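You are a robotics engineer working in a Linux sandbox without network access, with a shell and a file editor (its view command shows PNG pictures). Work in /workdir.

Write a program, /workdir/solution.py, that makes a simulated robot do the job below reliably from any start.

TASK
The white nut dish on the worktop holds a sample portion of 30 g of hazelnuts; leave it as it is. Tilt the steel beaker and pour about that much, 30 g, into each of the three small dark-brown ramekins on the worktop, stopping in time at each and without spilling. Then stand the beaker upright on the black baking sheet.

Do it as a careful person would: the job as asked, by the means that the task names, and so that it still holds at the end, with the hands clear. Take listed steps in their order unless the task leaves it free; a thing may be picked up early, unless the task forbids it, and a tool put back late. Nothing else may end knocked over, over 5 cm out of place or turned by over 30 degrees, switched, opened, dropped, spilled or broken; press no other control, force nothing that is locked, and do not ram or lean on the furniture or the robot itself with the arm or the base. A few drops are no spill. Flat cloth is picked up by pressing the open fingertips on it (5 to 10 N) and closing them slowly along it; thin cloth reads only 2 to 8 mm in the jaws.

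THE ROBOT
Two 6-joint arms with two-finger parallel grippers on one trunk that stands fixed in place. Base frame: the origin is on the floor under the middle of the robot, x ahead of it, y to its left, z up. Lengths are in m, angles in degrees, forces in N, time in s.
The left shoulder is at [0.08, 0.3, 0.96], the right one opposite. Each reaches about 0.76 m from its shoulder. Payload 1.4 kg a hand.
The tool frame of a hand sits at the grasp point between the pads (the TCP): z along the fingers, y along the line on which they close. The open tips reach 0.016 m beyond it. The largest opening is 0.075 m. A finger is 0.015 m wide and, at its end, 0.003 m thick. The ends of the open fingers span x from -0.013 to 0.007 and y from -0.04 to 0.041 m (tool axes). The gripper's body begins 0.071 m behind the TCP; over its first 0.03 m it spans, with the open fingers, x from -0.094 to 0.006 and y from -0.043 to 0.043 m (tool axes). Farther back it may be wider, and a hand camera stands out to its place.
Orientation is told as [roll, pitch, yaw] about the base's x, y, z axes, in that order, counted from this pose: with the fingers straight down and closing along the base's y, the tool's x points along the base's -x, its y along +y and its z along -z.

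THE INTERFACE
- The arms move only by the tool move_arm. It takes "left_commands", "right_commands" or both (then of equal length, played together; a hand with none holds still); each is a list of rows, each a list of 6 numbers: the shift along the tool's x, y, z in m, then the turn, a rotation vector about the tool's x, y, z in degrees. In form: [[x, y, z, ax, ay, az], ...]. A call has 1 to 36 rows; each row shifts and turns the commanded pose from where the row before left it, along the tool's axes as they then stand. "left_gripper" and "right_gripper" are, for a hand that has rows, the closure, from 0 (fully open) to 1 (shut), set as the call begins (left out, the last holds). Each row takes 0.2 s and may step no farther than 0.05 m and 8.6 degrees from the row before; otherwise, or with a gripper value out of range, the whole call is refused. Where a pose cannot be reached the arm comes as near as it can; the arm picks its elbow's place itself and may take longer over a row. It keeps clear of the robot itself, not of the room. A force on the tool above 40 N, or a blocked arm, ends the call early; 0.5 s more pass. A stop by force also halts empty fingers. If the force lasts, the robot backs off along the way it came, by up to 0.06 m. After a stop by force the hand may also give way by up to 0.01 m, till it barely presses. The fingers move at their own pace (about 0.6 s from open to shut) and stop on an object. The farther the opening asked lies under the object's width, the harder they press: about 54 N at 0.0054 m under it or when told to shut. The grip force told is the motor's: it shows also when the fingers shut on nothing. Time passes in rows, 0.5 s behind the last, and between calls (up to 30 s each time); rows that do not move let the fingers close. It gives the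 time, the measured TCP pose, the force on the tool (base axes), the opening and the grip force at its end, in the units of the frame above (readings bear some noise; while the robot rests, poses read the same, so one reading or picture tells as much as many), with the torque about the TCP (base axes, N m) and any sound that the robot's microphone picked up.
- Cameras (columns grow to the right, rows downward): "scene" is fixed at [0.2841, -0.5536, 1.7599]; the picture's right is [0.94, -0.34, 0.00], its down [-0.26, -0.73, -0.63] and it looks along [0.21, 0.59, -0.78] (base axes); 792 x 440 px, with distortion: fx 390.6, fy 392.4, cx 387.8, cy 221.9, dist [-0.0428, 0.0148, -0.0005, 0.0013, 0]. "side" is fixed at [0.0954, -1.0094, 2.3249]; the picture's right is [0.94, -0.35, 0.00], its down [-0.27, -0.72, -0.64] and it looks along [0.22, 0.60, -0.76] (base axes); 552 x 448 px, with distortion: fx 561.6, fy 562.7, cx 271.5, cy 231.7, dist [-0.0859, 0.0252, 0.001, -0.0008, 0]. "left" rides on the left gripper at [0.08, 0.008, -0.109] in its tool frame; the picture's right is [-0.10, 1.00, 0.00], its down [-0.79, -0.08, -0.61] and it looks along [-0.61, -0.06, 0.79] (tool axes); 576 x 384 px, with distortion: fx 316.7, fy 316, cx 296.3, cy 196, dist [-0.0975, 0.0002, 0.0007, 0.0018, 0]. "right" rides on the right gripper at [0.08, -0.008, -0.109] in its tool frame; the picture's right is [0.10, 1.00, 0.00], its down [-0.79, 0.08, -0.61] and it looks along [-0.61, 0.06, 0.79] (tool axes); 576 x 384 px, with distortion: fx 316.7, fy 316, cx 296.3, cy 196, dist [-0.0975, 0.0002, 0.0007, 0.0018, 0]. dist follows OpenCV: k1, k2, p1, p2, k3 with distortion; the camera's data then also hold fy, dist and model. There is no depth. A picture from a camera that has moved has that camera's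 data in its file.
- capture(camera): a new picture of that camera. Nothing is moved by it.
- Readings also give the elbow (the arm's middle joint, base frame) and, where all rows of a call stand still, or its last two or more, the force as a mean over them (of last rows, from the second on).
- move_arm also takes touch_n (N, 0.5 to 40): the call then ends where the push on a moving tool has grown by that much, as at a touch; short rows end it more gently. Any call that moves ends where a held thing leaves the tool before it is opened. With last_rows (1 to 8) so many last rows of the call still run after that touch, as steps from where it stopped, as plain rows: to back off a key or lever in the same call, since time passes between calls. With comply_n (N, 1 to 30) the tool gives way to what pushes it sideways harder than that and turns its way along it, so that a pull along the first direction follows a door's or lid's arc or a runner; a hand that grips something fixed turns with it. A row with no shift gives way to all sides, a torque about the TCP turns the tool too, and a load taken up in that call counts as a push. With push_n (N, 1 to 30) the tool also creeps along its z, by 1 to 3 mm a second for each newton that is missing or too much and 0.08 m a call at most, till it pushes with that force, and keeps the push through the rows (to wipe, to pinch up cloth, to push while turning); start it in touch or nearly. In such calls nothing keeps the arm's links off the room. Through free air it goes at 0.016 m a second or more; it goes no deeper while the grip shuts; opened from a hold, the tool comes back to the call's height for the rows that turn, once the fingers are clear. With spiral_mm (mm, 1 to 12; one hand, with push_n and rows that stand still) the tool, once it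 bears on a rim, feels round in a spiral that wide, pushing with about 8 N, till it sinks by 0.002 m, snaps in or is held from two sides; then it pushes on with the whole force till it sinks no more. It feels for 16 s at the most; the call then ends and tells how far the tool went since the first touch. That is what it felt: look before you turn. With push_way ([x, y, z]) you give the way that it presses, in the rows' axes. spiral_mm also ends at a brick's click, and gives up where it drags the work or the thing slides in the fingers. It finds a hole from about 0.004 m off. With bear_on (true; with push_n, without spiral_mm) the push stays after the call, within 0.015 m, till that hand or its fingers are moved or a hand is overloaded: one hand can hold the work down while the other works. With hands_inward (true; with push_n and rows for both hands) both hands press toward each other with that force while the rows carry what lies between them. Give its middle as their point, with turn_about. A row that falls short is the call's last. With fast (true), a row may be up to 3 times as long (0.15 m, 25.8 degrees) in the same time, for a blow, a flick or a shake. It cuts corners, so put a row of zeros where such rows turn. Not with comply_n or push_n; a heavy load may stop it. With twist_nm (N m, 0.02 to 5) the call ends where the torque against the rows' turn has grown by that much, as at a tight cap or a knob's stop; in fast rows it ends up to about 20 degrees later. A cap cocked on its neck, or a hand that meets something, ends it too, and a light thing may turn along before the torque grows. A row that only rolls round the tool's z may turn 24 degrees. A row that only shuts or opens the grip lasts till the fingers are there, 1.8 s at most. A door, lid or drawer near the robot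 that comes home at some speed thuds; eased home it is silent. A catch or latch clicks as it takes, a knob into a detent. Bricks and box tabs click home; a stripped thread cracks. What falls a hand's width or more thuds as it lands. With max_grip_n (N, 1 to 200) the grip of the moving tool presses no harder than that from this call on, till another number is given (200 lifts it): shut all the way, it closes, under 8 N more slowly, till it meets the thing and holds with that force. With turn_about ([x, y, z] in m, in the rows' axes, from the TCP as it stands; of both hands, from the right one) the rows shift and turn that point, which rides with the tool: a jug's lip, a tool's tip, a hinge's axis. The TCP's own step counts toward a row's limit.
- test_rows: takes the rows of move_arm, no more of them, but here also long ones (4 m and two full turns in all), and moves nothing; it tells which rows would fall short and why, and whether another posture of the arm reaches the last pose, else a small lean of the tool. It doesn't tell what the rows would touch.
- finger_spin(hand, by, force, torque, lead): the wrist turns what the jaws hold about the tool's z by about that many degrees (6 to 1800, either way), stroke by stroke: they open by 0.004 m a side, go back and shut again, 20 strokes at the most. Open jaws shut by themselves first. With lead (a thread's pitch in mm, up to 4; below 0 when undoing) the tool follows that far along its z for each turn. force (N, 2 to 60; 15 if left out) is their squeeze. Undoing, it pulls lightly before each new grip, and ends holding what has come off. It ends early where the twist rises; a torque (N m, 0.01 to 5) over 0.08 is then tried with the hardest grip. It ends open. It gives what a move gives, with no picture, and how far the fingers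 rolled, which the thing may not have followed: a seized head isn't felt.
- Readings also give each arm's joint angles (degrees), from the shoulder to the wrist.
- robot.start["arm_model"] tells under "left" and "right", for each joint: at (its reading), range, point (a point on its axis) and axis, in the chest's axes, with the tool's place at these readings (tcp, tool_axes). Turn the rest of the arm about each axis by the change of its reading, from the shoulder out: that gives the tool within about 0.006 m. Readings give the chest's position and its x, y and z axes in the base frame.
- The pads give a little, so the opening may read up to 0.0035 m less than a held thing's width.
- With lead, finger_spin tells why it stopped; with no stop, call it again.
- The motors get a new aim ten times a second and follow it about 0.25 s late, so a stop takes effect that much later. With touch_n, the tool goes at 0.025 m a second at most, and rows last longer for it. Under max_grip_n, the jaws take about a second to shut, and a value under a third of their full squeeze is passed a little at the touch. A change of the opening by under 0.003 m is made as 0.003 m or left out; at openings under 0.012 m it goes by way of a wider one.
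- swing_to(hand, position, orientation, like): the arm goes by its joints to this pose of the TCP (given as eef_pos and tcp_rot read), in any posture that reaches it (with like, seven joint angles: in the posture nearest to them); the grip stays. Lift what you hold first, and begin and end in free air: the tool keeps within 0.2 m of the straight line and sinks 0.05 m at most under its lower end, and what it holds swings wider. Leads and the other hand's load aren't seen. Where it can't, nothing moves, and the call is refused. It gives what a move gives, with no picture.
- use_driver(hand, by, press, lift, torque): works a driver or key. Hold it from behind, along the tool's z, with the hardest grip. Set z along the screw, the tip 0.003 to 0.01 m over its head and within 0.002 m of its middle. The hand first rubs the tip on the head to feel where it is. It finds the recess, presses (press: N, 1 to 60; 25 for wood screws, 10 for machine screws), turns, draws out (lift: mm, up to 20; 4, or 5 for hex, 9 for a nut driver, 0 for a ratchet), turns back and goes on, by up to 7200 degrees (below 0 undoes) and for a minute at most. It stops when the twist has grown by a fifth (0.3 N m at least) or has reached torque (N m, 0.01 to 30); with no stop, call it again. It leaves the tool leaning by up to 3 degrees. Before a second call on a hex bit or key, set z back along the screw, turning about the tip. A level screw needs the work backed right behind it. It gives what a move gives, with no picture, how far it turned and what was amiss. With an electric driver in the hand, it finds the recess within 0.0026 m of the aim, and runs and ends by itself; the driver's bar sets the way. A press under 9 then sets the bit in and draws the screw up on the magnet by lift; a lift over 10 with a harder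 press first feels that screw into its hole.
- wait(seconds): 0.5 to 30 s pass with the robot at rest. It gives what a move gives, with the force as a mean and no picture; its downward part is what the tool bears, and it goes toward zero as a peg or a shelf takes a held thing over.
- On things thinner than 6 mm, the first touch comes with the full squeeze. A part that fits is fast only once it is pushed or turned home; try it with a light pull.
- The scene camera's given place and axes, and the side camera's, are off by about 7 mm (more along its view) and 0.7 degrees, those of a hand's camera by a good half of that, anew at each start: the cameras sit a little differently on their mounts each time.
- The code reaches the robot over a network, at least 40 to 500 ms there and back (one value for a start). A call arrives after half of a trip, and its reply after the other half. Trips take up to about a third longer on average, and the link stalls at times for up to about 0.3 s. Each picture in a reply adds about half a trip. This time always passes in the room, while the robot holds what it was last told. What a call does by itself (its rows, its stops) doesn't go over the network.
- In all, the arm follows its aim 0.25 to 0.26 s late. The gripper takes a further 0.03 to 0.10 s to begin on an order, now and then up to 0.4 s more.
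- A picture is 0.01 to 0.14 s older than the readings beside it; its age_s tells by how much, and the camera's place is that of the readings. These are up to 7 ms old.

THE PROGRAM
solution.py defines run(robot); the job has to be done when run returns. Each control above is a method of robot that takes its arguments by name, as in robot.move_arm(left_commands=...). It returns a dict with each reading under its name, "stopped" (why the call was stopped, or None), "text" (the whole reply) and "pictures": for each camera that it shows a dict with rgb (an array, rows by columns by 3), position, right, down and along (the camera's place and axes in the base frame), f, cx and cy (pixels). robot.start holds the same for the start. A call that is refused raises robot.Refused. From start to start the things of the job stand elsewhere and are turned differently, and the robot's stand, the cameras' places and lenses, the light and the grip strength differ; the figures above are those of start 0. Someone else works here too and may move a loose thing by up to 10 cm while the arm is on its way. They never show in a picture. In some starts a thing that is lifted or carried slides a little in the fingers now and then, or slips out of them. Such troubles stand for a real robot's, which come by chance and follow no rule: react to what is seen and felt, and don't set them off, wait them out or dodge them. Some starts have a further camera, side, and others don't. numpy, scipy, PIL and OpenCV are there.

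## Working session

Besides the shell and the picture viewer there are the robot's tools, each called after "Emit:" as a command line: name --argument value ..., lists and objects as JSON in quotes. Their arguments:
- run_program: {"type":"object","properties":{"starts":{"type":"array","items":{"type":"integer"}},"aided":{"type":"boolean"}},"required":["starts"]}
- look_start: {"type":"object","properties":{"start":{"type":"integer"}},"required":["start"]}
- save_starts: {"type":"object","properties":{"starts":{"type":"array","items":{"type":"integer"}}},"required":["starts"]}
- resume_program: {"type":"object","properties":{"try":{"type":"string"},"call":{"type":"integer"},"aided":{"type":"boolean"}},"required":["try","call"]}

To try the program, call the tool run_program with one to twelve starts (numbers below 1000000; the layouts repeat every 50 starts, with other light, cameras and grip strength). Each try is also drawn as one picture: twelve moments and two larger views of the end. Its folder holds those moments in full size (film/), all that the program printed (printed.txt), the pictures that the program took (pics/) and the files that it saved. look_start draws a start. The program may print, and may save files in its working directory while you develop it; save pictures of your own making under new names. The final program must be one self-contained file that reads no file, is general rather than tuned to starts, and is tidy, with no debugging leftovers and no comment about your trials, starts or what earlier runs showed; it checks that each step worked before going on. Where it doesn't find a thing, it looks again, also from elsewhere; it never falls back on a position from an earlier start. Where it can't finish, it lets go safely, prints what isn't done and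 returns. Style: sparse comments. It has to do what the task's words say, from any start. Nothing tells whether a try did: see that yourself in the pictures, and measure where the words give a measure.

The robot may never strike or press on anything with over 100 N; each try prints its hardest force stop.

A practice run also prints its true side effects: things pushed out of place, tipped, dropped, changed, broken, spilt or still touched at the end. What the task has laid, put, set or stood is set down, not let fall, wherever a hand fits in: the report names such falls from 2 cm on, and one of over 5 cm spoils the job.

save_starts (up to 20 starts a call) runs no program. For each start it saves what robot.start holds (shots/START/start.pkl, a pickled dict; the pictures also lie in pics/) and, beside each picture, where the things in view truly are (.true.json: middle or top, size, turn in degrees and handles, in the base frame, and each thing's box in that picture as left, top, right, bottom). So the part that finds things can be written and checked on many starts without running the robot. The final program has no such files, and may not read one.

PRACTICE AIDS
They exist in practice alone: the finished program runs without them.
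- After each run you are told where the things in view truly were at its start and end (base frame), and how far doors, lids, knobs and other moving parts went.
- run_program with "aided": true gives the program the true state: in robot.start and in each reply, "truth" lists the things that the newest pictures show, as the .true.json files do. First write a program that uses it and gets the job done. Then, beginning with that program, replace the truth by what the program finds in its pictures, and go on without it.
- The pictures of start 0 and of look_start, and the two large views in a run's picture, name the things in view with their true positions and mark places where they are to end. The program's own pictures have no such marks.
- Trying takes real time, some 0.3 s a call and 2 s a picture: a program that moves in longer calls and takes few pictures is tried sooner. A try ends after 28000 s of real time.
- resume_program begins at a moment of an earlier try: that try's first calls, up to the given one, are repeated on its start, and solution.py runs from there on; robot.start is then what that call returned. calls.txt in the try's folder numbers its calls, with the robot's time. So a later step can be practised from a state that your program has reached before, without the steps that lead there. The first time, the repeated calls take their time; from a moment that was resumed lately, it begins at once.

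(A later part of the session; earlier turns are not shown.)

```bash
cd /workdir && ls src dev old && wc -l src/*.py && cat dev/mk.sh && cat src/f_job.py
```

```text
dev:
arm0.py
base.py
bk.py
bk2.py
cache.py
cam.py
clear.py
crude.py
ctl0.py
dump.py
e1.py
e10.py
e2.py
e3.py
e4.py
e5.py
e6.py
e7.py
e7base.py
e8.py
e9.py
f1.py
far.pkl
farst.py
fing.py
fs1.pkl
fs1.py
fs2.py
fs3.pkl
fs3.py
g1.py
g2.py
g3.py
g4.py
g5.py
geo.py
gripof.py
gseq.py
h1.py
h2.py
h3.py
hook.py
kin.py
labels.py
lay.py
lib.py
lib0.py
loose.py
mk.sh
mont.py
moved.py
moved2.py
mv.py
mv1.py
mv2.py
mv3.py
near.py
ov.py
ov0.png
ov1.png
ov2.png
ov3.png
ov4.png
ov5.png
ov6.png
p1.py
p2.py
p3.py
p4.py
p5.py
p6.py
pics.py
r1.py
s1.py
s10.py
s2.py
s3.py
s4.py
scatter.py
seq.py
seq2.py
sh1.py
smoke.py
sq.py
st.py
t1.py
t2.py
t3.py
t4.py
t5.py
t6.py
t7.py
t8.py
tr.pkl
tr.py
trp.py
v1.py
w1.py
w2.py
w3.py
w4.py
wide.py
x1.py
x2.py
x3.py
z.png
z.py
z1.py

old:
src_020
src_023
src_028
src_030

src:
a_kin.py
b_arm.py
c_pic.py
d_disc.py
d_far.py
d_heap.py
d_side.py
e_plan.py
f_hand.py
f_job.py
f_zz_weights.py
  134 src/a_kin.py
   97 src/b_arm.py
   34 src/c_pic.py
   87 src/d_disc.py
   93 src/d_far.py
   32 src/d_heap.py
   63 src/d_side.py
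  197 src/e_plan.py
  289 src/f_hand.py
  223 src/f_job.py
  264 src/f_zz_weights.py
 1513 total
#!/bin/bash
cd /workdir; cat src/[a-f]_*.py "$@" > solution.py; python -c "exec(open('solution.py').read())" && echo built


FIRST_TILT, LAST_TILT = 83.0, 125.0
OVERVIEWS = (('right', 0.52, -0.2), ('left', 0.48, 0.2), ('right', 0.45, -0.36), ('left', 0.64, 0.16), ('right', 0.66, -0.3))


def tilt_change(grams, dose):
    """More tilt while nothing comes; less after a dose, as nuts that have begun to run come more easily."""
    if dose < 2:
        return 2 if grams < 3 else 1.3 if grams < 12 else 0.8
    return -0.5 - 0.15 * dose if grams > 7 else 0


class Job:
    """Keeps the places of the things as the fixed cameras have them; shift leads to the working hand's places."""

    def __init__(self, robot):
        self.robot = robot
        self.left, self.right = self.hands = Hand(robot, 'left'), Hand(robot, 'right')
        self.ramekins = self.beaker = self.sheet = None
        self.shift, self.confirmed = np.zeros(2), False
        self.grams, self.too_far, self.hand_overs, self.on_sheet = np.zeros(3), set(), 0, False
        self.tilt, self.pourer, self.pouring_grip, self.least_overhang = FIRST_TILT, None, None, 0.007

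    @property
    def holder(self):
        return next((hand for hand in self.hands if hand.grip), None)

    @property
    def unfilled(self):
        return [k for k in range(3) if self.grams[k] < ENOUGH]

    @property
    def obstacles(self):
        return self.ramekins + self.shift, Sheet(self.sheet.middle + self.shift, self.sheet.yaw)

    def look_around(self, beaker_within=np.inf):
        pictures = [Picture(self.robot.capture(camera=name)['pictures'][name])
                    for name in ('scene', 'side') if name in self.robot.start['pictures']]
        views = list(OVERVIEWS)
        while True:
            ramekins, beaker, sheet = survey(pictures)
            self.sheet = sheet or self.sheet
            if beaker is not None and (self.beaker is None or not self.holder and distance(beaker, self.beaker) < beaker_within):
                self.beaker = beaker
            if self.ramekins is None and len(ramekins) >= 3:
                self.ramekins = np.array(ramekins[:3])
            elif self.ramekins is not None and ramekins:
                moves = np.minimum(distance(self.ramekins[:, None], np.array(ramekins)), 0.125)
                for old, new in zip(*linear_sum_assignment(moves)):
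                    if moves[old, new] < 0.125:
                        self.ramekins[old] = ramekins[new]
            if self.ramekins is not None and self.beaker is not None and self.sheet:
                return
            if not views:
                raise Hopeless('the beaker, the three ramekins and the sheet were not all found')
            name, x, y = views.pop(0)
            hand = getattr(self, name)
            pictures.append(hand.look_down(np.array([x, y, TOP]), 0.44))
            hand.park()

    def sighted(self, seen, known):
        if distance(seen, known + self.shift) > (0.09 if self.confirmed else 0.04):
            raise Trouble('something has been moved')
        self.shift, self.confirmed = seen[:2] - known, False

    def rim_of(self, hand, k):
        return at_height(self.ramekins[k] + self.shift, TOP + RAMEKIN_HEIGHT + hand.rise)

    def reaches(self, hand, k):
        return hand is self.left or (k not in self.too_far and can_fill(hand.hand, self.rim_of(hand, k)))

    @property
    def wanted(self):
        return self.right if all(self.reaches(self.right, k) for k in self.unfilled) else self.left

    def put(self, hand, spot, heading, **options):
        self.beaker = spot[:2] - self.shift
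        mouth = hand.put(spot, heading, **options)
        self.beaker = mouth[:2] - self.shift
        return mouth

    def stand_back(self, hand):
        hand.park()
        self.look_around(beaker_within=0.06)

    def take(self):
        """Picks the beaker up with the hand that needs it, or with the other where that one gets at it better.

        A beaker that is too far off for a firm grip is drawn nearer instead."""
        def awkwardness(hand):
            grip, _, room = choose_grip(hand.hand, at_height(self.beaker + self.shift, TOP + BEAKER_HEIGHT), *self.obstacles)
            return (max(grip.stretch, 0.3) + 30 * max(AMPLE_ROOM - room, 0) + 0.15 * hand.misses
                    - (0.07 + 0.35 * self.hand_overs) * (hand is self.wanted))

        hand = min(self.hands, key=awkwardness)
        mouth = hand.see_beaker(self.beaker + self.shift)
        self.sighted(mouth, self.beaker)
        grip, heading, _ = choose_grip(hand.hand, mouth, *self.obstacles, min(DEEP_STRETCH + 0.1 * hand.misses, 0))
        hand.misses += 1
        mouth = hand.grasp(mouth, heading, grip)
        hand.misses = 0
        if hand.grip.stretch > FIRM_STRETCH:
            spot = nearer_spot(mouth, heading, *self.obstacles)
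            hand.draw(mouth, spot, heading)
            self.beaker = spot[:2] - self.shift
            return self.stand_back(hand)
        hand.lift(mouth, heading)
        if not hand.holds_well():
            self.put(hand, mouth, heading, hover=0.03)
            self.stand_back(hand)

    def hand_over(self, hand, taker):
        height = TOP + BEAKER_HEIGHT + hand.rise
        place = relay_spot(hand.hand, hand.grip, taker.hand, height, *self.obstacles)
        if place is None:
            spot = at_height(self.beaker + self.shift, height)
            place = spot, approach(hand.hand, hand.grip, spot, *self.obstacles)[0]
        self.hand_overs += 1
        self.least_overhang -= 0.002 * (hand is taker)
        self.put(hand, *place)
        self.stand_back(hand)

    def fit_to_pour(self, hand, slack=1.0):
        return hand.holds_well(slack) and hand.grip.overhang > self.least_overhang - 0.007 * (hand.grip is self.pouring_grip)

    def fill(self, hand, k):
        """Shakes nuts in, a few at a time, till there is a portion or the grip needs renewing."""
        rim = hand.see_ramekin(self.rim_of(hand, k))
        self.sighted(rim.place, self.ramekins[k])
        if hand is self.right and not can_fill(hand.hand, rim.place):
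            self.too_far.add(k)
            return
        self.grams[k] = max(self.grams[k] - 1, hand.portion(rim))
        if self.pouring_grip not in (None, hand.grip):
            caution = 4 if hand is self.pourer else 9
            self.tilt = max(self.tilt + hand.grip.lost_tilt - self.pouring_grip.lost_tilt - caution, FIRST_TILT)
        self.pourer, self.pouring_grip, self.hand_overs, chosen_at = hand, hand.grip, 0, -np.inf
        while self.grams[k] < ENOUGH and self.fit_to_pour(hand):
            if self.tilt > chosen_at + 10:
                (stance, room), chosen_at = pouring_stance(hand.hand, hand.grip, rim.place, self.tilt), self.tilt
            if self.tilt > LAST_TILT or room < -6:
                raise Hopeless('no more nuts come out of the beaker')
            hand.shake(rim.place, stance, self.tilt)
            rim = hand.see_ramekin(rim.place, arrived=True)
            self.sighted(rim.place, self.ramekins[k])
            before = self.grams[k]
            self.grams[k] = max(before - 1, hand.portion(rim))
            self.tilt += tilt_change(self.grams[k], self.grams[k] - before)
        hand.tip_back()

    def finish(self, hand):
        sheet = hand.see_sheet(self.sheet.middle + self.shift)
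        if sheet is None:
            raise Trouble('the baking sheet is not where it was seen')
        self.sheet = Sheet(sheet.middle - self.shift, sheet.yaw)
        place = sheet_spot(hand.hand, hand.grip, sheet, TOP + BEAKER_HEIGHT + hand.rise, self.obstacles[0])
        if place is None:
            raise Trouble('the baking sheet is out of reach')
        mouth = self.put(hand, *place)
        self.on_sheet = (hand.see_sheet(sheet.middle) or sheet).gap(mouth) < -BEAKER_FOOT
        hand.park()

    def step(self):
        hand = self.holder
        if hand is None:
            return self.take()
        near = [k for k in self.unfilled if self.reaches(hand, k)]
        if near and self.fit_to_pour(hand, 0.6 if hand.grip is self.pouring_grip else 1):
            self.fill(hand, max(near, key=lambda k: (self.grams[k], distance(self.ramekins[k], arm_base(hand.hand)))))
        elif not self.unfilled and hand is self.right:
            self.finish(hand)
        else:
            self.hand_over(hand, self.wanted)

    def recover(self):
        for hand in self.hands:
            if not hand.parked:
                hand.recover()
        self.look_around()
        self.confirmed = True

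    def do(self):
        for hand in self.hands:
            hand.go(PARKED + 15 * hand.aside)
            hand.parked = True
        self.look_around()
        action, progress, idle = self.step, 0.0, 0
        while not self.on_sheet:
            try:
                action()
                action = self.step
            except Trouble as trouble:
                print(f'Looking again: {trouble}.')
                action = self.recover
            progress, idle = (self.grams.sum(), 0) if self.grams.sum() > progress + 4 else (progress, idle + 1)
            if idle > 30:
                raise Hopeless('the job makes no headway')

    def give_up(self):
        """Stands the beaker on the sheet, or else anywhere free, and takes the hands away."""
        for action in (lambda hand: hand.parked or hand.recover(),
                       lambda hand: hand.grip and hand is self.right and self.finish(hand),
                       lambda hand: hand.grip and self.hand_over(hand, hand), Hand.park):
            for hand in self.hands:
                try:
                    action(hand)
                except (Trouble, self.robot.Refused) as trouble:
                    print(f'While letting go: {trouble}.')


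def run(robot):
    job = Job(robot)
    try:
        job.do()
    except (Trouble, Hopeless, robot.Refused) as trouble:
        print(f'Giving up: {trouble}.')
        job.give_up()
    print('Estimated portions:', ', '.join(f'{grams:.0f} g' for grams in job.grams))
    if job.unfilled:
        print(f'Not done: {len(job.unfilled)} of the ramekins lack their portion.')
    if not job.on_sheet:
        print('Not done: the beaker is not known to stand on the baking sheet.')
```

```bash
cd /workdir && cat src/f_hand.py
```

```text
# Skills of one hand. Its places are as its own camera and joint readings have them.

STANDING_SPREAD = np.array([0.007, 0.007, 0.008, 0.02, 0.03])
HELD_SPREAD = np.array([0.005, 0.002, 0.007, 0.09, 0.035])


def plain_opening(depth):
    """The opening that the jaws read at this depth, unless the beaker sits cocked between them."""
    return 2 * beaker_radius(depth) - 0.0026


class Hand(Arm):
    def __init__(self, robot, hand):
        super().__init__(robot, hand)
        self.grip, self.gripper, self.tips_aside, self.rise, self.misses = None, None, 0.0, 0.0, 0
        self.empty_views = [Picture(robot.start['pictures'][hand])]
        self.parked, self.aside = False, np.array([SIDE[hand], 0, 0, 0, 0, 0])

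    def leave(self):
        if self.parked:
            self.parked = False
            self.go(READY)

    def park(self):
        if self.grip:
            self.go(READY + 30 * self.aside)
        elif not self.parked:
            self.go(READY, PARKED + 15 * self.aside, closure=0.0)
            self.parked = True

    def back_off(self):
        """Opens the fingers and takes them away, upward first so that they cannot hook the beaker's rim."""
        self.follow([self.q] * 3, closure=0.0)
        position, axes, _ = forward(self.hand, self.q)
        self.go(*[inverse(self.hand, position - back * axes[:, 2] + up * UP, axes)
                  for back, up in ((0.01, 0.045), (0.09, 0.09))], stride=0.025)

    def recover(self):
        """Gets free after a stop or a slip, and out of the cameras' way."""
        self.take(self.robot.wait(seconds=0.5))
        if self.grip and not self.holds:
            self.grip, self.load, self.adrift = None, 0.0, True
            self.restart()
        if self.adrift and not self.grip:
            self.back_off()
        if self.adrift:
            self.anchor()
        if self.grip:
            position, axes, _ = forward(self.hand, self.q)
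            self.go(inverse(self.hand, position + 0.05 * UP, axes))
        self.park()

    def look_down(self, place, away):
        """A picture of the worktop around a place, without what the fingers and the held beaker cover."""
        self.leave()
        self.go(looking_posture(self.hand, self.grip, place, away))
        picture = self.see_held() if self.grip else self.picture()
        position, axes = self.pose
        height, width = picture.rgb.shape[:2]
        tips = picture.project(position + np.array([[0.01, -0.05, 0.022], [0.01, 0.05, 0.022]]) @ axes.T)
        shapes = [np.vstack([tips, [(x, y * height) for x in (0, width) for y in (0.85, 1)]])]
        if self.grip:
            left, right = outline(picture.eye, position + axes @ self.grip.mouth, axes @ self.grip.axis)[:2]
            shapes.append(picture.project(np.vstack([left + 0.1 * (left - right), right + 0.1 * (right - left)])))
        mask = np.zeros((height, width), np.uint8)
        for shape in shapes:
            cv2.fillConvexPoly(mask, cv2.convexHull(shape.astype(np.int32)), 1)
        picture.rgb[mask > 0] = np.nan
        return picture

    def see_beaker(self, place):
        self.leave()
        mouth = at_height(place, TOP + BEAKER_HEIGHT + self.rise)
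        for shift in ([0, 0, 0], [-0.04, 0, 0.03], [0, -0.05 * SIDE[self.hand], 0.03]):
            aim = mouth + shift
            for _ in range(3):
                self.go(beaker_viewpoint(self.hand, aim), closure=0.0)
                picture = self.picture()
                rim = find_rim(picture, at_height(aim, mouth[2]), BEAKER_MOUTH - 0.002,
                               lambda rim: body_score(picture, rim.place) > 0.25)
                if rim is None:
                    break
                self.empty_views[1:] = [picture]
                if distance(rim.place, aim) < 0.035:
                    return rim.place
                aim = at_height(rim.place, aim[2])
        raise Trouble('the beaker is not where it was seen')

    def see_standing(self, mouth, between=False):
        """The mouth of the beaker that stands just beyond the open fingers, or between them; or None."""
        picture, (position, axes) = self.picture(), self.pose
        if not between:
            self.gripper = gripper_mask(self.empty_views + [picture])
            self.tips_aside = fingertip_offset(picture, self.gripper, position, axes)
        aside, best, most = self.tips_aside * axes[:, 1], None, 0.63
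        for higher in np.array([0, -1, 1]) * (0.015 if between else 0.025):
            seen, _, score = fit_beaker(picture, mouth + aside + higher * UP, UP, STANDING_SPREAD, self.gripper)
            if score > most + 0.05:
                best, most = seen - aside, score
            if most > 0.8:
                break
        return best

    def edge_up(self, mouth, heading, stretch):
        """Brings the fingers round the rim of a far beaker in steps, with a look after each: a long arm strays."""
        steps_left, most, ahead = 2, MOST_STRETCH, turn(2, heading)[:, 0]
        for _ in range(10):
            back = 0.022 * steps_left
            grip = reaching_grip(self.hand, mouth + (0.004 - back) * ahead, heading, stretch, most)
            self.go(standing_posture(self.hand, grip, mouth, heading, back=back), stride=0.02)
            self.settle(0.002, 2)
            if self.miss()[2] < -0.007 and grip.pitch < 1:  # the camera rests on the worktop
                most, self.trim = grip.stretch - 0.15, np.zeros(6)
            seen = self.see_standing(mouth, between=True)
            if seen is None:
                steps_left = min(steps_left + 1, 3)
                continue
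            mouth = seen
            short, aside, low = (grip.upright(mouth, heading)[0] - self.pose[0]) @ turn(2, heading)
            if abs(aside) < 0.003 + 0.001 * steps_left and low > -0.006 - 0.2 * back:
                if not steps_left and short < 0.008:
                    return mouth, grip
                steps_left = max(steps_left - 1, 0)
        self.back_off()
        raise Trouble('the fingers did not get round the beaker')

    def grasp(self, mouth, heading, grip):
        """Closes the fingers on the standing beaker and returns where its mouth is."""
        def before(back, up=0.0):
            return standing_posture(self.hand, grip, mouth, heading, up, back)

        first = grip = Grip(min(grip.stretch, RIM_STRETCH))
        self.go(before(0.09, 0.085), before(0.08, 0.03))
        self.go(before(STANDOFF), stride=0.015)
        self.settle()
        mouth = self.see_standing(mouth)
        if mouth is None:
            self.back_off()
            raise Trouble('the beaker is not in front of the fingers')
        grip = reaching_grip(self.hand, mouth, heading, first.stretch)
        if grip.stretch > FIRM_STRETCH:
            mouth, grip = self.edge_up(mouth, heading, first.stretch)
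        else:
            self.go(before(STANDOFF - 0.01))
            self.settle(0.0015)
            self.go(before(0), stride=0.02)
            self.settle(0.004, 2)
        self.rise = mouth[2] - TOP - BEAKER_HEIGHT
        position, axes = self.pose
        self.follow([self.q] * 4, closure=1.0, max_grip_n=20 if grip.stretch >= RIM_STRETCH else 200)
        if not self.holds:
            self.back_off()
            raise Trouble('the fingers did not close on the beaker')
        grip.mouth, grip.axis = axes.T @ (mouth - position) * [1, 0, 1], unit(axes.T @ UP * [1, 0, 1])
        self.grip, self.load, grip.opening = grip, 0.27, self.opening
        return mouth

    def lift(self, mouth, heading):
        self.go(standing_posture(self.hand, self.grip, mouth, heading, 0.08), stride=0.015)
        self.weigh()
        self.see_held()

    @property
    def holds(self):
        return 0.052 < self.opening < 0.073

    def holds_well(self, slack=1.0):
        """Whether the beaker has slid and swung in the fingers by less than this share of what a pour allows."""
        grip, deepest = self.grip, DEEP_GRIP + 0.023 * slack
        return (grip.misfits < 2 and 0.02 < grip.depth < deepest and self.opening > plain_opening(deepest) - 0.0005
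                and -14 * slack < grip.swing < 20 * slack)

    def see_held(self):
        """A picture, by which the grip is corrected where the beaker has slid in the fingers."""
        if not self.holds:
            raise Trouble('the beaker has slipped out')
        picture, grip = self.picture(), self.grip
        position, axes = self.pose

        def fit(mouth, spread):
            mouth, axis, score = fit_beaker(picture, position + axes @ mouth, axes @ grip.axis, spread, self.gripper)
            return axes.T @ (mouth - position), unit(axes.T @ axis * [1, 0, 1]), score

        narrowing = max(min(grip.opening, plain_opening(grip.depth)) - self.opening, 0)
        slid = narrowing * BEAKER_HEIGHT / (BEAKER_MOUTH - BEAKER_FOOT) / 2
        grip.mouth, grip.opening = grip.mouth + slid * grip.axis, min(grip.opening, self.opening)
        mouth, axis, score = fit(grip.mouth, HELD_SPREAD * (1.5 if slid > 0.004 else 1))
        if self.opening > plain_opening(0.041) and score < 0.9:
            by_the_rim = fit(0.008 * grip.axis, HELD_SPREAD * [1, 1, 1, 2, 1])
            if by_the_rim[2] > max(score + 0.05, 0.75):
                grip.mouth, grip.axis, _ = mouth, axis, score = by_the_rim
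        grip.misfits = 0 if score > 0.6 else grip.misfits + 1
        if score > 0.55:
            grip.mouth, grip.axis = 0.3 * grip.mouth + 0.7 * mouth, unit(0.3 * grip.axis + 0.7 * axis)
        return picture

    def set_down(self, mouth, heading):
        """Lowers the beaker till it is borne, eases off and opens the fingers; returns where its mouth then is."""
        def above(height):
            return standing_posture(self.hand, self.grip, mouth, heading, height)

        self.weigh(0.5)
        for depth in (0.012, 0.027, 0.042, 0.057):
            self.go(above(-depth), stride=0.008)
            if -self.miss()[2] > 0.009:
                break
        floor = -depth - self.miss()[2]
        self.load = 0.1
        self.go(above(floor - 0.002))
        self.load = 0.0
        self.follow([self.q] * 3, closure=0.0)
        self.grip = None
        return mouth + floor * UP

    def draw(self, mouth, spot, heading):
        """Moves the beaker, held by its rim, to a nearer spot just above the worktop."""
        self.go(standing_posture(self.hand, self.grip, mouth, heading, 0.02), stride=0.012)
        self.weigh()
        self.go(standing_posture(self.hand, self.grip, spot, heading, 0.018), stride=0.015)
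        self.set_down(spot, heading)
        self.back_off()

    def put(self, mouth, heading, hover=0.08):
        """Stands the beaker under this place of its mouth, lets go and returns where the mouth is then seen."""
        self.go(standing_posture(self.hand, self.grip, mouth, heading, hover), stride=min(hover, 0.042))
        self.see_held()
        self.go(standing_posture(self.hand, self.grip, mouth, heading, 0.03), stride=0.02)
        mouth = self.set_down(mouth, heading)
        position, axes, _ = forward(self.hand, self.q)
        self.go(inverse(self.hand, position - STANDOFF * axes[:, 2], axes), stride=0.02)
        mouth = self.see_standing(mouth)
        self.go(inverse(self.hand, position - 0.08 * axes[:, 2] + 0.1 * UP, axes), stride=0.03)
        if mouth is None:
            raise Trouble('the beaker is not seen standing where it was put')
        return mouth

    def see_sheet(self, place):
        """The sheet near a place, or None."""
        for away in (0.38, 0.44):
            middle = at_height(place, TOP + self.rise)
            score, sheet = find_sheet(self.look_down(middle, away), middle, 0.14)
            if score > 0.4:
                if distance(sheet.middle, place) < 0.04 or away > 0.4:
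                    return sheet
                place = sheet.middle
        return None

    def see_ramekin(self, place, arrived=False):
        """The rim of the ramekin near a place, seen whole and from the usual side."""
        for shift in ([0, 0, 0], [-0.04, 0, 0.02], [0, -0.05 * SIDE[self.hand], 0.02], [0.04, 0.04 * SIDE[self.hand], 0]):
            aim = place + shift
            for _ in range(3):
                if not arrived:
                    self.go(ramekin_viewpoint(self.hand, self.grip, aim))
                self.weigh(0.4)
                rim = find_rim(self.see_held(), aim, RAMEKIN_RADIUS)
                if rim is None:
                    arrived = False
                    break
                if np.linalg.norm(rim.place - aim) < 0.014 and rim.quality > 0.7:
                    return rim
                aim, arrived = rim.place, False
        raise Trouble('a ramekin is not where it was seen')

    def shake(self, rim, stance, tilt):
        """Tips the beaker to this tilt, jogs it once along itself, tips it back and returns to look."""
        def at(back, ahead=0.0):
            return pouring_posture(self.hand, self.grip, rim + 0.0004 * back * UP, stance, tilt - back, ahead)

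        rows = self.way(at(14)) + [at(7), at(2), at(0), at(0, STROKE), at(0), at(8), at(14), at(14), at(14), at(20)]
        viewpoint = ramekin_viewpoint(self.hand, self.grip, rim)
        rows += self.steps(rows[-1], viewpoint, 0.032)
        self.follow(rows[:-1] + [rows[-2] + share * (viewpoint - rows[-2]) for share in (0.6, 0.9, 1)], fast=True)

    def tip_back(self):
        """Raises the lip, so that no nut drops off it on the way."""
        self.go(self.q + [0, 0, 0, 0, 0, 20 * SIDE[self.hand]])

    def portion(self, rim):
        """The grams in the ramekin, from more pictures where it is near a portion."""
        guesses = [grams_in(rim)]
        while len(guesses) < 3 and abs(np.mean(guesses) - ENOUGH) < 4 / len(guesses):
            again = find_rim(self.picture(), rim.place, RAMEKIN_RADIUS)
            if again is None or again.quality < 0.7 or np.linalg.norm(again.place - rim.place) > 0.01:
                break
            guesses.append(grams_in(again))
        return np.mean(guesses)
```

```bash
cd /workdir && cat src/e_plan.py
```

```text
# Planning.

STANDOFF = 0.065
DEEP_STRETCH, FIRM_STRETCH, RIM_STRETCH, MOST_STRETCH = -0.3, 0.35, 0.7, 1.5
DEEP_GRIP = 0.053
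ENOUGH_ROOM, AMPLE_ROOM = 0.006, 0.015
LIP_ABOVE_RIM, LIP_BEFORE_MIDDLE, LIP_BEYOND_MIDDLE, STROKE = 0.029, 0.029, 0.002, 0.022
LOOKING_TILT, ABOVE_RAMEKIN = 69.0, 0.24
BESIDE_HAND, UNDER_LIP = (0.6, -0.22), (0.63, -0.02)  # where a hand camera is to see a thing, in focal lengths


class Grip:
    """Where the beaker's mouth and axis lie in the tool frame.

    With more stretch the hand is higher, from 0 on also flatter, and reaches farther."""

    def __init__(self, stretch):
        self.stretch, self.pitch = stretch, 20 - 22 * max(stretch, 0)
        self.first_depth = np.interp(stretch, (DEEP_STRETCH, 0, FIRM_STRETCH, RIM_STRETCH), (DEEP_GRIP, 0.041, 0.031, 0.013))
        self.opening, self.misfits = 2 * BEAKER_MOUTH, 0
        axes = hand_axes(0, self.pitch)
        self.axis = axes.T @ UP
        self.mouth = axes.T @ [0.01 * np.clip(stretch, 0.5, 1), 0, self.first_depth]

    @property
    def depth(self):
        return self.mouth @ self.axis

    @property
    def swing(self):
        return np.degrees(np.arcsin(-self.axis[2])) - self.pitch

    @property
    def lost_tilt(self):
        """How much less the beaker tilts in a pour for having swung."""
        return 0.55 * self.swing

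    @property
    def overhang(self):
        """How far the lip stands out over the slanted edge of the lower finger, which would catch nuts."""
        x, _, z = self.mouth + 0.015 * np.cross([0, 1, 0], -self.axis)
        return 0.63 * z - x - 0.018

    def upright(self, mouth, heading):
        """The tool's pose with the beaker upright, as far as the camera stays clear of the worktop."""
        least_swing = (self.depth - min(self.first_depth + 0.0095, DEEP_GRIP)) / 0.0019
        axes = hand_axes(heading, min(self.pitch + max(self.swing, least_swing), 34))
        return mouth - BEAKER_HEIGHT * UP - axes @ (self.mouth - BEAKER_HEIGHT * self.axis), axes

    def axes_for(self, hand, heading, pitch, tilt):
        g, p = np.radians([self.pitch, pitch])
        roll = np.arccos((np.cos(np.radians(tilt)) - np.sin(g) * np.sin(p)) / (np.cos(g) * np.cos(p)))
        return hand_axes(heading, pitch, -SIDE[hand] * np.degrees(roll))


def standing_posture(hand, grip, mouth, heading, up=0.0, back=0.0):
    position, axes = grip.upright(mouth, heading)
    return inverse(hand, position - back * axes[:, 2] + (up + back * max(axes[2, 2], 0)) * UP, axes)


def looking_postures(hand, grip, target, pitches, away, spot=BESIDE_HAND):
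    """Postures within reach that roll the hand so that its camera looks down past the fingers; and the last one tried."""
    eye, camera = camera_mount(hand)
    sight = eye + away * unit(np.array([-SIDE[hand] * spot[0], spot[1], 1]) @ camera)
    heading, postures = bearing(hand, target), []
    for pitch in pitches:
        axes = grip.axes_for(hand, heading, pitch, LOOKING_TILT) if grip else hand_axes(heading, pitch, -SIDE[hand] * 90)
        postures.append(inverse(hand, target - axes @ sight, axes))
    return [q for q in postures if joint_room(q) > 0], postures[-1]


def looking_posture(hand, grip, target, away, spot=BESIDE_HAND):
    reached, flattest = looking_postures(hand, grip, target, range(28, 2, -2), away, spot)
    return reached[0] if reached else flattest


def ramekin_viewpoint(hand, grip, rim):
    """A look into the ramekin with the beaker's lip above it, where a late nut would still fall in."""
    return looking_posture(hand, grip, rim, ABOVE_RAMEKIN, UNDER_LIP)


def beaker_viewpoint(hand, mouth):
    """The steepest look at the beaker that is within reach; a flatter one is taken from farther off."""
    for pitch, away in ((16, 0.22), (12, 0.26), (8, 0.32), (4, 0.36)):
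        reached, posture = looking_postures(hand, None, mouth, [pitch], away)
        if reached:
            break
    return posture


def pouring_posture(hand, grip, rim, stance, tilt, ahead=0.0):
    slant, pitch = stance
    axes = grip.axes_for(hand, bearing(hand, rim) + SIDE[hand] * slant, pitch, tilt)
    axis = axes @ grip.axis
    way = unit(axis * [1, 1, 0])
    lip = rim + LIP_ABOVE_RIM * UP + (ahead - LIP_BEFORE_MIDDLE) * way + LIP_BEYOND_MIDDLE * SIDE[hand] * np.cross(UP, way)
    return inverse(hand, lip + BEAKER_MOUTH * unit(UP - axis[2] * axis) - axes @ grip.mouth, axes)


def pouring_stance(hand, grip, rim, tilt):
    """The hand's slant and pitch, as steep as the joints allow around this tilt; and the room left to them."""
    def room(stance):
        return joint_room([pouring_posture(hand, grip, rim, stance, tilt + more, ahead)
                           for more, ahead in ((-20, 0), (8, 0), (8, STROKE))])

    best = max(itertools.product(range(-5, 51, 5), range(2, 24, 3)),
               key=lambda stance: min(room(stance), 3) - 0.02 * abs(stance[0] - 15) + 0.2 * stance[1])
    return best, room(best)


def can_fill(hand, rim):
    grip = Grip(DEEP_STRETCH)
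    seen, _ = looking_postures(hand, grip, rim, [18], ABOVE_RAMEKIN, UNDER_LIP)
    return bool(seen) and pouring_stance(hand, grip, rim, 96)[1] > 0


def approach(hand, grip, mouth, ramekins, sheet=None):
    """The heading on which the camera, which hangs low behind the fingers, has most room; and that room.

    The room is negative where the camera would touch something or the hand would fall short."""
    def room(heading):
        position, axes = grip.upright(mouth, heading)
        way = position - np.outer([0, 0.04, 0.08], axes[:, 2])
        low = way + axes @ [0.084, 0, -0.117] - (0.018 + mouth[2] - BEAKER_HEIGHT) * UP
        beside = distance(low[:, None], ramekins).min(1) - RAMEKIN_RADIUS
        rooms = [np.maximum(0.6 * (beside - 0.02), low[:, 2] - RAMEKIN_HEIGHT)]
        if sheet:
            rooms.append(np.maximum(0.6 * (sheet.gap(low) - 0.02), low[:, 2] - SHEET_HEIGHT))
        short = max(shortfall(hand, point, axes) for point in (way[0] + 0.01 * UP, way[-1]))
        return 2 * min(np.min(rooms), 0) - short if short else min(np.min(rooms), 0.025)

    straight = bearing(hand, mouth)
    best = max(straight + np.arange(-40, 41, 8), key=lambda heading: room(heading) - 1e-4 * abs(heading - straight))
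    return best, room(best)


def choose_grip(hand, mouth, ramekins, sheet, least=DEEP_STRETCH):
    """The deepest grip that reaches the beaker, its heading and its room."""
    options = []
    for stretch in np.arange(least, MOST_STRETCH, 0.05):
        options.append((Grip(stretch), *approach(hand, Grip(stretch), mouth, ramekins, sheet)))
        if options[-1][2] > ENOUGH_ROOM:
            break
    return max(options, key=lambda option: option[2] - 0.002 * option[0].stretch)


def reaching_grip(hand, mouth, heading, stretch, most=MOST_STRETCH):
    """The grip of this stretch, or of as much more as it takes to reach the beaker."""
    while stretch < most and 0 < shortfall(hand, *Grip(stretch).upright(mouth, heading)) < 1:
        stretch += 0.05
    return Grip(min(stretch, most))


def free_room(spots, ramekins, sheet):
    """The room around the foot of a beaker that stands at these places."""
    beside = distance(spots[:, None], ramekins).min(1) - RAMEKIN_RADIUS - 0.004
    return np.minimum(beside, sheet.gap(spots)) - BEAKER_FOOT


def nearer_spot(mouth, heading, ramekins, sheet):
    """A place nearer to the hand that the beaker can be drawn to just above the worktop."""
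    def way(aside):
        return mouth - np.outer([0.03, 0.05, 0.075], turn(2, heading + aside)[:, 0])

    return way(max(range(-45, 46, 15), key=lambda a: min(free_room(way(a), ramekins, sheet).min(), 0.03) - 1e-4 * abs(a)))[-1]


def relay_spot(giver, grip, taker, height, ramekins, sheet):
    """A free place between the ramekins and the sheet where one hand can stand the beaker and one can take it."""
    nearest = min(ramekins[:, 0].min(), sheet.middle[0])
    spots = grid(np.arange(nearest, 0.72, 0.015), np.arange(-0.3, 0.2, 0.015), height).reshape(-1, 3)
    own = free_room(spots, ramekins, sheet)
    reach = np.maximum(distance(spots, arm_base(giver)), distance(spots, arm_base(taker)))
    between = (spots[:, 1] < ramekins[:, 1].min() + 0.02) & (spots[:, 1] > sheet.middle[1] - 0.1)
    worth = np.where(between & (own > 0.015), 0.5 * np.minimum(own, 0.05) - 0.25 * np.maximum(reach - 0.66, 0), -1)
    best, most = None, -0.015
    for k in np.argsort(-worth):
        if worth[k] <= most:
            break
        heading, room = approach(giver, grip, spots[k], ramekins, sheet)
        room = min(worth[k], room, approach(taker, Grip(DEEP_STRETCH), spots[k], ramekins, sheet)[1])
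        if room > most:
            best, most = (spots[k], heading), room
    return best


def sheet_spot(hand, grip, sheet, height, ramekins):
    """The place nearest the sheet's middle at which the hand can stand the beaker, and its heading."""
    inward = unit(arm_base(hand)[:2] - sheet.middle)
    for nearer in np.arange(0, 0.07, 0.01):
        spot = at_height(sheet.middle + nearer * inward, height)
        heading, room = approach(hand, grip, spot, ramekins, sheet)
        if room > 0 and sheet.gap(spot) < -0.05:
            return spot, heading
    return None
```

```bash
cd /workdir && cat src/a_kin.py src/b_arm.py src/c_pic.py
```

```text
"""Pours a 30 g portion of hazelnuts into each of three ramekins and stands the beaker on the sheet."""
import base64
import itertools

import cv2
import numpy as np
from scipy.optimize import least_squares, linear_sum_assignment
from scipy.spatial.transform import Rotation

TOP = 0.92
BEAKER_HEIGHT, BEAKER_FOOT, BEAKER_MOUTH = 0.125, 0.028, 0.036
RAMEKIN_HEIGHT, RAMEKIN_RADIUS = 0.041, 0.044
SHEET_SIZE, SHEET_HEIGHT = (0.24, 0.18), 0.018
WORK_AREA, NEAREST = np.array([0.62, 0.0, TOP]), 0.33
PORTION = 30.0
ENOUGH = PORTION - 3

SIDE = {'left': 1.0, 'right': -1.0}
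UP = np.array([0.0, 0.0, 1.0])
FINGERS_DOWN = np.diag([-1.0, 1.0, -1.0])
LIMITS = np.array([[-140, 140], [-85, 115], [16, 170], [-84, 84], [-84, 84], [-116.5, 116.5]])
UPPER_ARM, FOREARM, WRIST_TO_TCP = 0.264, np.array([0.245, 0.0, 0.06]), np.array([0.044, 0.0, 0.1663])
LEAST_BEND = 20.0
STIFFNESS = np.array([80.0, 80, 80, 10, 10, 10])
FRICTION = np.array([0.3, 0.7, 0.45, 0.5, 0.4, 0.3])
PARKED, READY = np.array([0.0, -40, 129, 58, 0, 0]), np.array([0.0, -25, 100, 45, 0, 0])


class Trouble(Exception):
    """A step has failed, and may work after a new look."""


class Hopeless(Exception):
    """The job cannot be finished."""


# Kinematics. A posture q holds the six joint angles in degrees; a pose is (position, axes).

def turn(axis, degrees):
    angle = np.radians(degrees)
    i, j = (axis + 1) % 3, (axis + 2) % 3
    m = np.zeros(np.shape(angle) + (3, 3))
    m[..., axis, axis] = 1
    m[..., i, i] = m[..., j, j] = np.cos(angle)
    m[..., j, i], m[..., i, j] = np.sin(angle), -np.sin(angle)
    return m


def unit(v):
    return np.asarray(v, float) / np.linalg.norm(v, axis=-1, keepdims=True)


def distance(a, b):
    return np.linalg.norm(np.asarray(a)[..., :2] - np.asarray(b)[..., :2], axis=-1)


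def at_height(xy, z):
    return np.array([xy[0], xy[1], z])


def beaker_radius(depth):
    return BEAKER_MOUTH - (BEAKER_MOUTH - BEAKER_FOOT) * depth / BEAKER_HEIGHT


def arm_base(hand):
    return np.array([0.06, 0.3 * SIDE[hand], 0.96])


def bearing(hand, place):
    away = np.asarray(place)[:2] - arm_base(hand)[:2]
    return np.degrees(np.arctan2(away[1], away[0]))


def forward(hand, q):
    """The tool's pose and points along the forearm and wrist."""
    q = np.asarray(q, float)
    axes = turn(2, q[..., 0]) @ turn(1, q[..., 1])
    elbow = arm_base(hand) + turn(2, q[..., 0]) @ [0.02, 0, 0] + axes @ [0, 0, UPPER_ARM]
    axes = axes @ turn(1, q[..., 2] - 90)
    links = [elbow + axes @ (FOREARM * [share, 1, 1]) for share in (0.5, 0.75, 1)]
    axes = axes @ turn(1, q[..., 3] - 90)
    wrist = links[-1] + axes @ [0, 0, -0.074]
    links.append(wrist + axes @ [0.05, 0, 0])
    axes = axes @ turn(0, q[..., 4]) @ turn(2, q[..., 5]) @ FINGERS_DOWN
    return wrist + axes @ WRIST_TO_TCP, axes, np.stack(links, -2)


def inverse(hand, position, axes):
    """The posture for a pose, or the nearest one that leaves the elbow bent: a stretched arm misreads forces."""
    wrist = position - axes @ WRIST_TO_TCP - arm_base(hand)
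    q1 = np.degrees(np.arctan2(wrist[1], wrist[0]))
    m = turn(2, -q1) @ axes
    pitch = np.degrees(np.arctan2(-m[0, 2], -m[2, 2]))
    m = turn(1, -pitch) @ m
    q5, q6 = np.degrees([np.arcsin(np.clip(m[1, 2], -1, 1)), np.arctan2(-m[0, 1], -m[0, 0])])
    out = np.hypot(wrist[0], wrist[1]) - 0.02 + 0.074 * np.sin(np.radians(pitch))
    up = wrist[2] + 0.074 * np.cos(np.radians(pitch))
    fore = np.linalg.norm(FOREARM)
    cosine = (out ** 2 + up ** 2 - UPPER_ARM ** 2 - fore ** 2) / (2 * UPPER_ARM * fore)
    bend = np.arccos(np.clip(cosine, -1, np.cos(np.radians(LEAST_BEND))))
    q2 = np.degrees(np.arctan2(out, up) - np.arctan2(fore * np.sin(bend), UPPER_ARM + fore * np.cos(bend)))
    q3 = np.degrees(bend + np.arctan2(FOREARM[2], FOREARM[0]))
    return np.array([q1, q2, q3, (pitch - q2 - q3) % 360 - 180, q5, q6])


def joint_room(postures):
    """Degrees left to the nearest limit; negative for a pose out of reach."""
    q = np.atleast_2d(postures)
    return min((q - LIMITS[:, 0] - [0, 0, 19, 0, 0, 0]).min(), (LIMITS[:, 1] - q).min())


def shortfall(hand, position, axes):
    """How far a pose lies beyond the arm's reach; 1 where a joint's limit is in the way."""
    q = inverse(hand, position, axes)
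    if np.any((q < LIMITS[:, 0]) | (q > LIMITS[:, 1])):
        return 1.0
    return round(float(np.linalg.norm(forward(hand, q)[0] - position)), 4)


def hand_axes(heading, pitch, roll=0.0):
    return turn(2, heading) @ turn(1, pitch - 90) @ turn(2, roll) @ FINGERS_DOWN


def camera_mount(hand):
    """The hand camera's place in the tool frame, and its right, down and along axes as rows."""
    s = SIDE[hand]
    u, _, v = np.linalg.svd([[-0.10 * s, 1, 0], [-0.79, -0.08 * s, -0.61], [-0.61, -0.06 * s, 0.79]])
    return np.array([0.08, 0.008 * s, -0.109]), u @ v


def droop(hand, q, load):
    """How far each joint gives under a load (kg) at the tool."""
    height = forward(hand, np.vstack([q, q + 0.01 * np.eye(6)]))[0][:, 2]
    return np.degrees(-9.81 * load * (height[1:] - height[0]) / np.radians(0.01) / STIFFNESS)


class Arm:
    """Moves one arm through postures, allowing for its droop and friction."""

    def __init__(self, robot, hand):
        self.robot, self.hand = robot, hand
        self.load, self.adrift = 0.0, False
        self.take(robot.start)
        self.restart()

    def take(self, reply):
        s, angles = SIDE[self.hand], reply[self.hand + '_joint angles']
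        self.measured = np.array([-s * angles[0], angles[1], angles[3], angles[4], s * (angles[5] - 90), s * angles[6]])
        self.opening = reply[self.hand + '_opening']

    def restart(self):
        self.q, self.lead, self.trim = self.measured.copy(), np.zeros(6), np.zeros(6)
        self.command = forward(self.hand, self.q - droop(self.hand, self.q, self.load))[:2]

    def anchor(self):
        """Makes the robot's commanded pose the one kept here again."""
        position, axes = self.command
        angles = Rotation.from_matrix(axes @ FINGERS_DOWN).as_euler('xyz', degrees=True)
        self.take(self.robot.swing_to(hand=self.hand, position=position.tolist(), orientation=angles.tolist()))
        self.adrift = False

    @property
    def pose(self):
        return forward(self.hand, self.measured)[:2]

    def rows(self, postures, fast):
        rows = []
        for q in postures:
            self.lead = np.clip(self.lead + 3 * (q - self.q), -FRICTION, FRICTION)
            self.q = np.array(q, float)
            aim = q - droop(self.hand, q, self.load) + self.lead + self.trim
            position, axes, _ = forward(self.hand, np.clip(aim, LIMITS[:, 0] - 1, LIMITS[:, 1] + 1))
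            shift = self.command[1].T @ (position - self.command[0])
            spin = Rotation.from_matrix(self.command[1].T @ axes).as_rotvec(degrees=True)
            parts = int(max(np.linalg.norm(shift) / 0.0499, np.linalg.norm(spin) / 8.59) / (3 if fast else 1)) + 1
            for k in range(parts):
                done = Rotation.from_rotvec(spin * k / parts, degrees=True).as_matrix()
                rows.append([float(v) for v in np.r_[done.T @ shift, spin] / parts])
            self.command = position, axes
        return rows

    def follow(self, postures, closure=None, fast=False, **options):
        rows = self.rows(postures, fast)
        for first in range(0, len(rows), 36):
            order = {self.hand + '_commands': rows[first:first + 36], 'fast': fast, **options}
            if closure is not None:
                order[self.hand + '_gripper'] = closure
            reply = self.robot.move_arm(**order)
            self.take(reply)
            if reply['stopped']:
                self.restart()
                self.adrift = True
                raise Trouble(f'the {self.hand} arm was stopped: {reply["stopped"]}')
            self.adrift |= 'out of reach' in reply['text']

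    def steps(self, start, end, stride=0.042, angle=7.5):
        """Postures along the straight way in joint space, one for each row."""
        for count in itertools.count(1):
            path = np.linspace(start, end, count + 1)
            positions, axes, _ = forward(self.hand, path)
            spins = Rotation.from_matrix(np.swapaxes(axes[:-1], 1, 2) @ axes[1:]).magnitude()
            if np.linalg.norm(np.diff(positions, axis=0), axis=1).max() < stride and np.degrees(spins.max()) < angle:
                return list(path[1:])

    def way(self, *postures, **pace):
        stops = [self.q, *postures]
        return [q for start, end in zip(stops, stops[1:]) for q in self.steps(start, end, **pace)]

    def go(self, *postures, closure=None, **pace):
        self.follow(self.way(*postures, **pace), closure)

    def miss(self):
        return forward(self.hand, self.q)[0] - self.pose[0]

    def settle(self, within=0.002, tries=3):
        for _ in range(tries):
            if np.linalg.norm(self.miss()) < within:
                return
            error = self.q - self.measured
            stuck = np.abs(error) > 0.12
            self.trim += np.where(stuck, np.where(error * self.lead > 0, 0.9, 0.3) * error, 0)
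            self.lead = np.where(stuck, FRICTION * np.sign(error), self.lead)
            self.follow([self.q])

    def weigh(self, trust=1.0):
        """Corrects the load from how far the wrist hangs below its posture."""
        per_kg = droop(self.hand, self.q, 1.0)
        self.load = float(np.clip(self.load + trust * (self.measured - self.q)[3] / per_kg[3], 0.05, 0.5))

    def picture(self):
        return Picture(self.robot.capture(camera=self.hand)['pictures'][self.hand])


# Seeing.

class Picture:
    def __init__(self, data):
        self.rgb = np.asarray(data['rgb'], np.float32)
        self.eye = np.array(data['position'], float)
        self.axes = np.array([data['right'], data['down'], data['along']], float)
        self.focal = np.array([data['f'], data.get('fy', data['f'])])
        self.middle = np.array([data['cx'], data['cy']])
        self.dist = data.get('dist', [0] * 5)

    def project(self, points):
        seen = (np.asarray(points) - self.eye) @ self.axes.T
        depth = np.maximum(seen[..., 2], 1e-3)
        x, y = seen[..., 0] / depth, seen[..., 1] / depth
        k1, k2, p1, p2, k3 = self.dist
        r2 = x * x + y * y
        gain = 1 + r2 * (k1 + r2 * (k2 + r2 * k3))
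        bent = np.stack([x * gain + 2 * p1 * x * y + p2 * (r2 + 2 * x * x),
                         y * gain + p1 * (r2 + 2 * y * y) + 2 * p2 * x * y], -1)
        return np.where(r2[..., None] < 2.2, bent * self.focal + self.middle, -1e3)

    def sample(self, points, image=None):
        """Colours at a 2-D array of points; NaN outside the picture."""
        pixels = self.project(points).astype(np.float32)
        return cv2.remap(self.rgb if image is None else image, pixels, None, cv2.INTER_LINEAR,
                         borderValue=(np.nan,) * 3)


def grid(xs, ys, z):
    x, y = np.meshgrid(xs, ys, indexing='ij')
    return np.stack([x, y, np.full_like(x, z)], -1)
```

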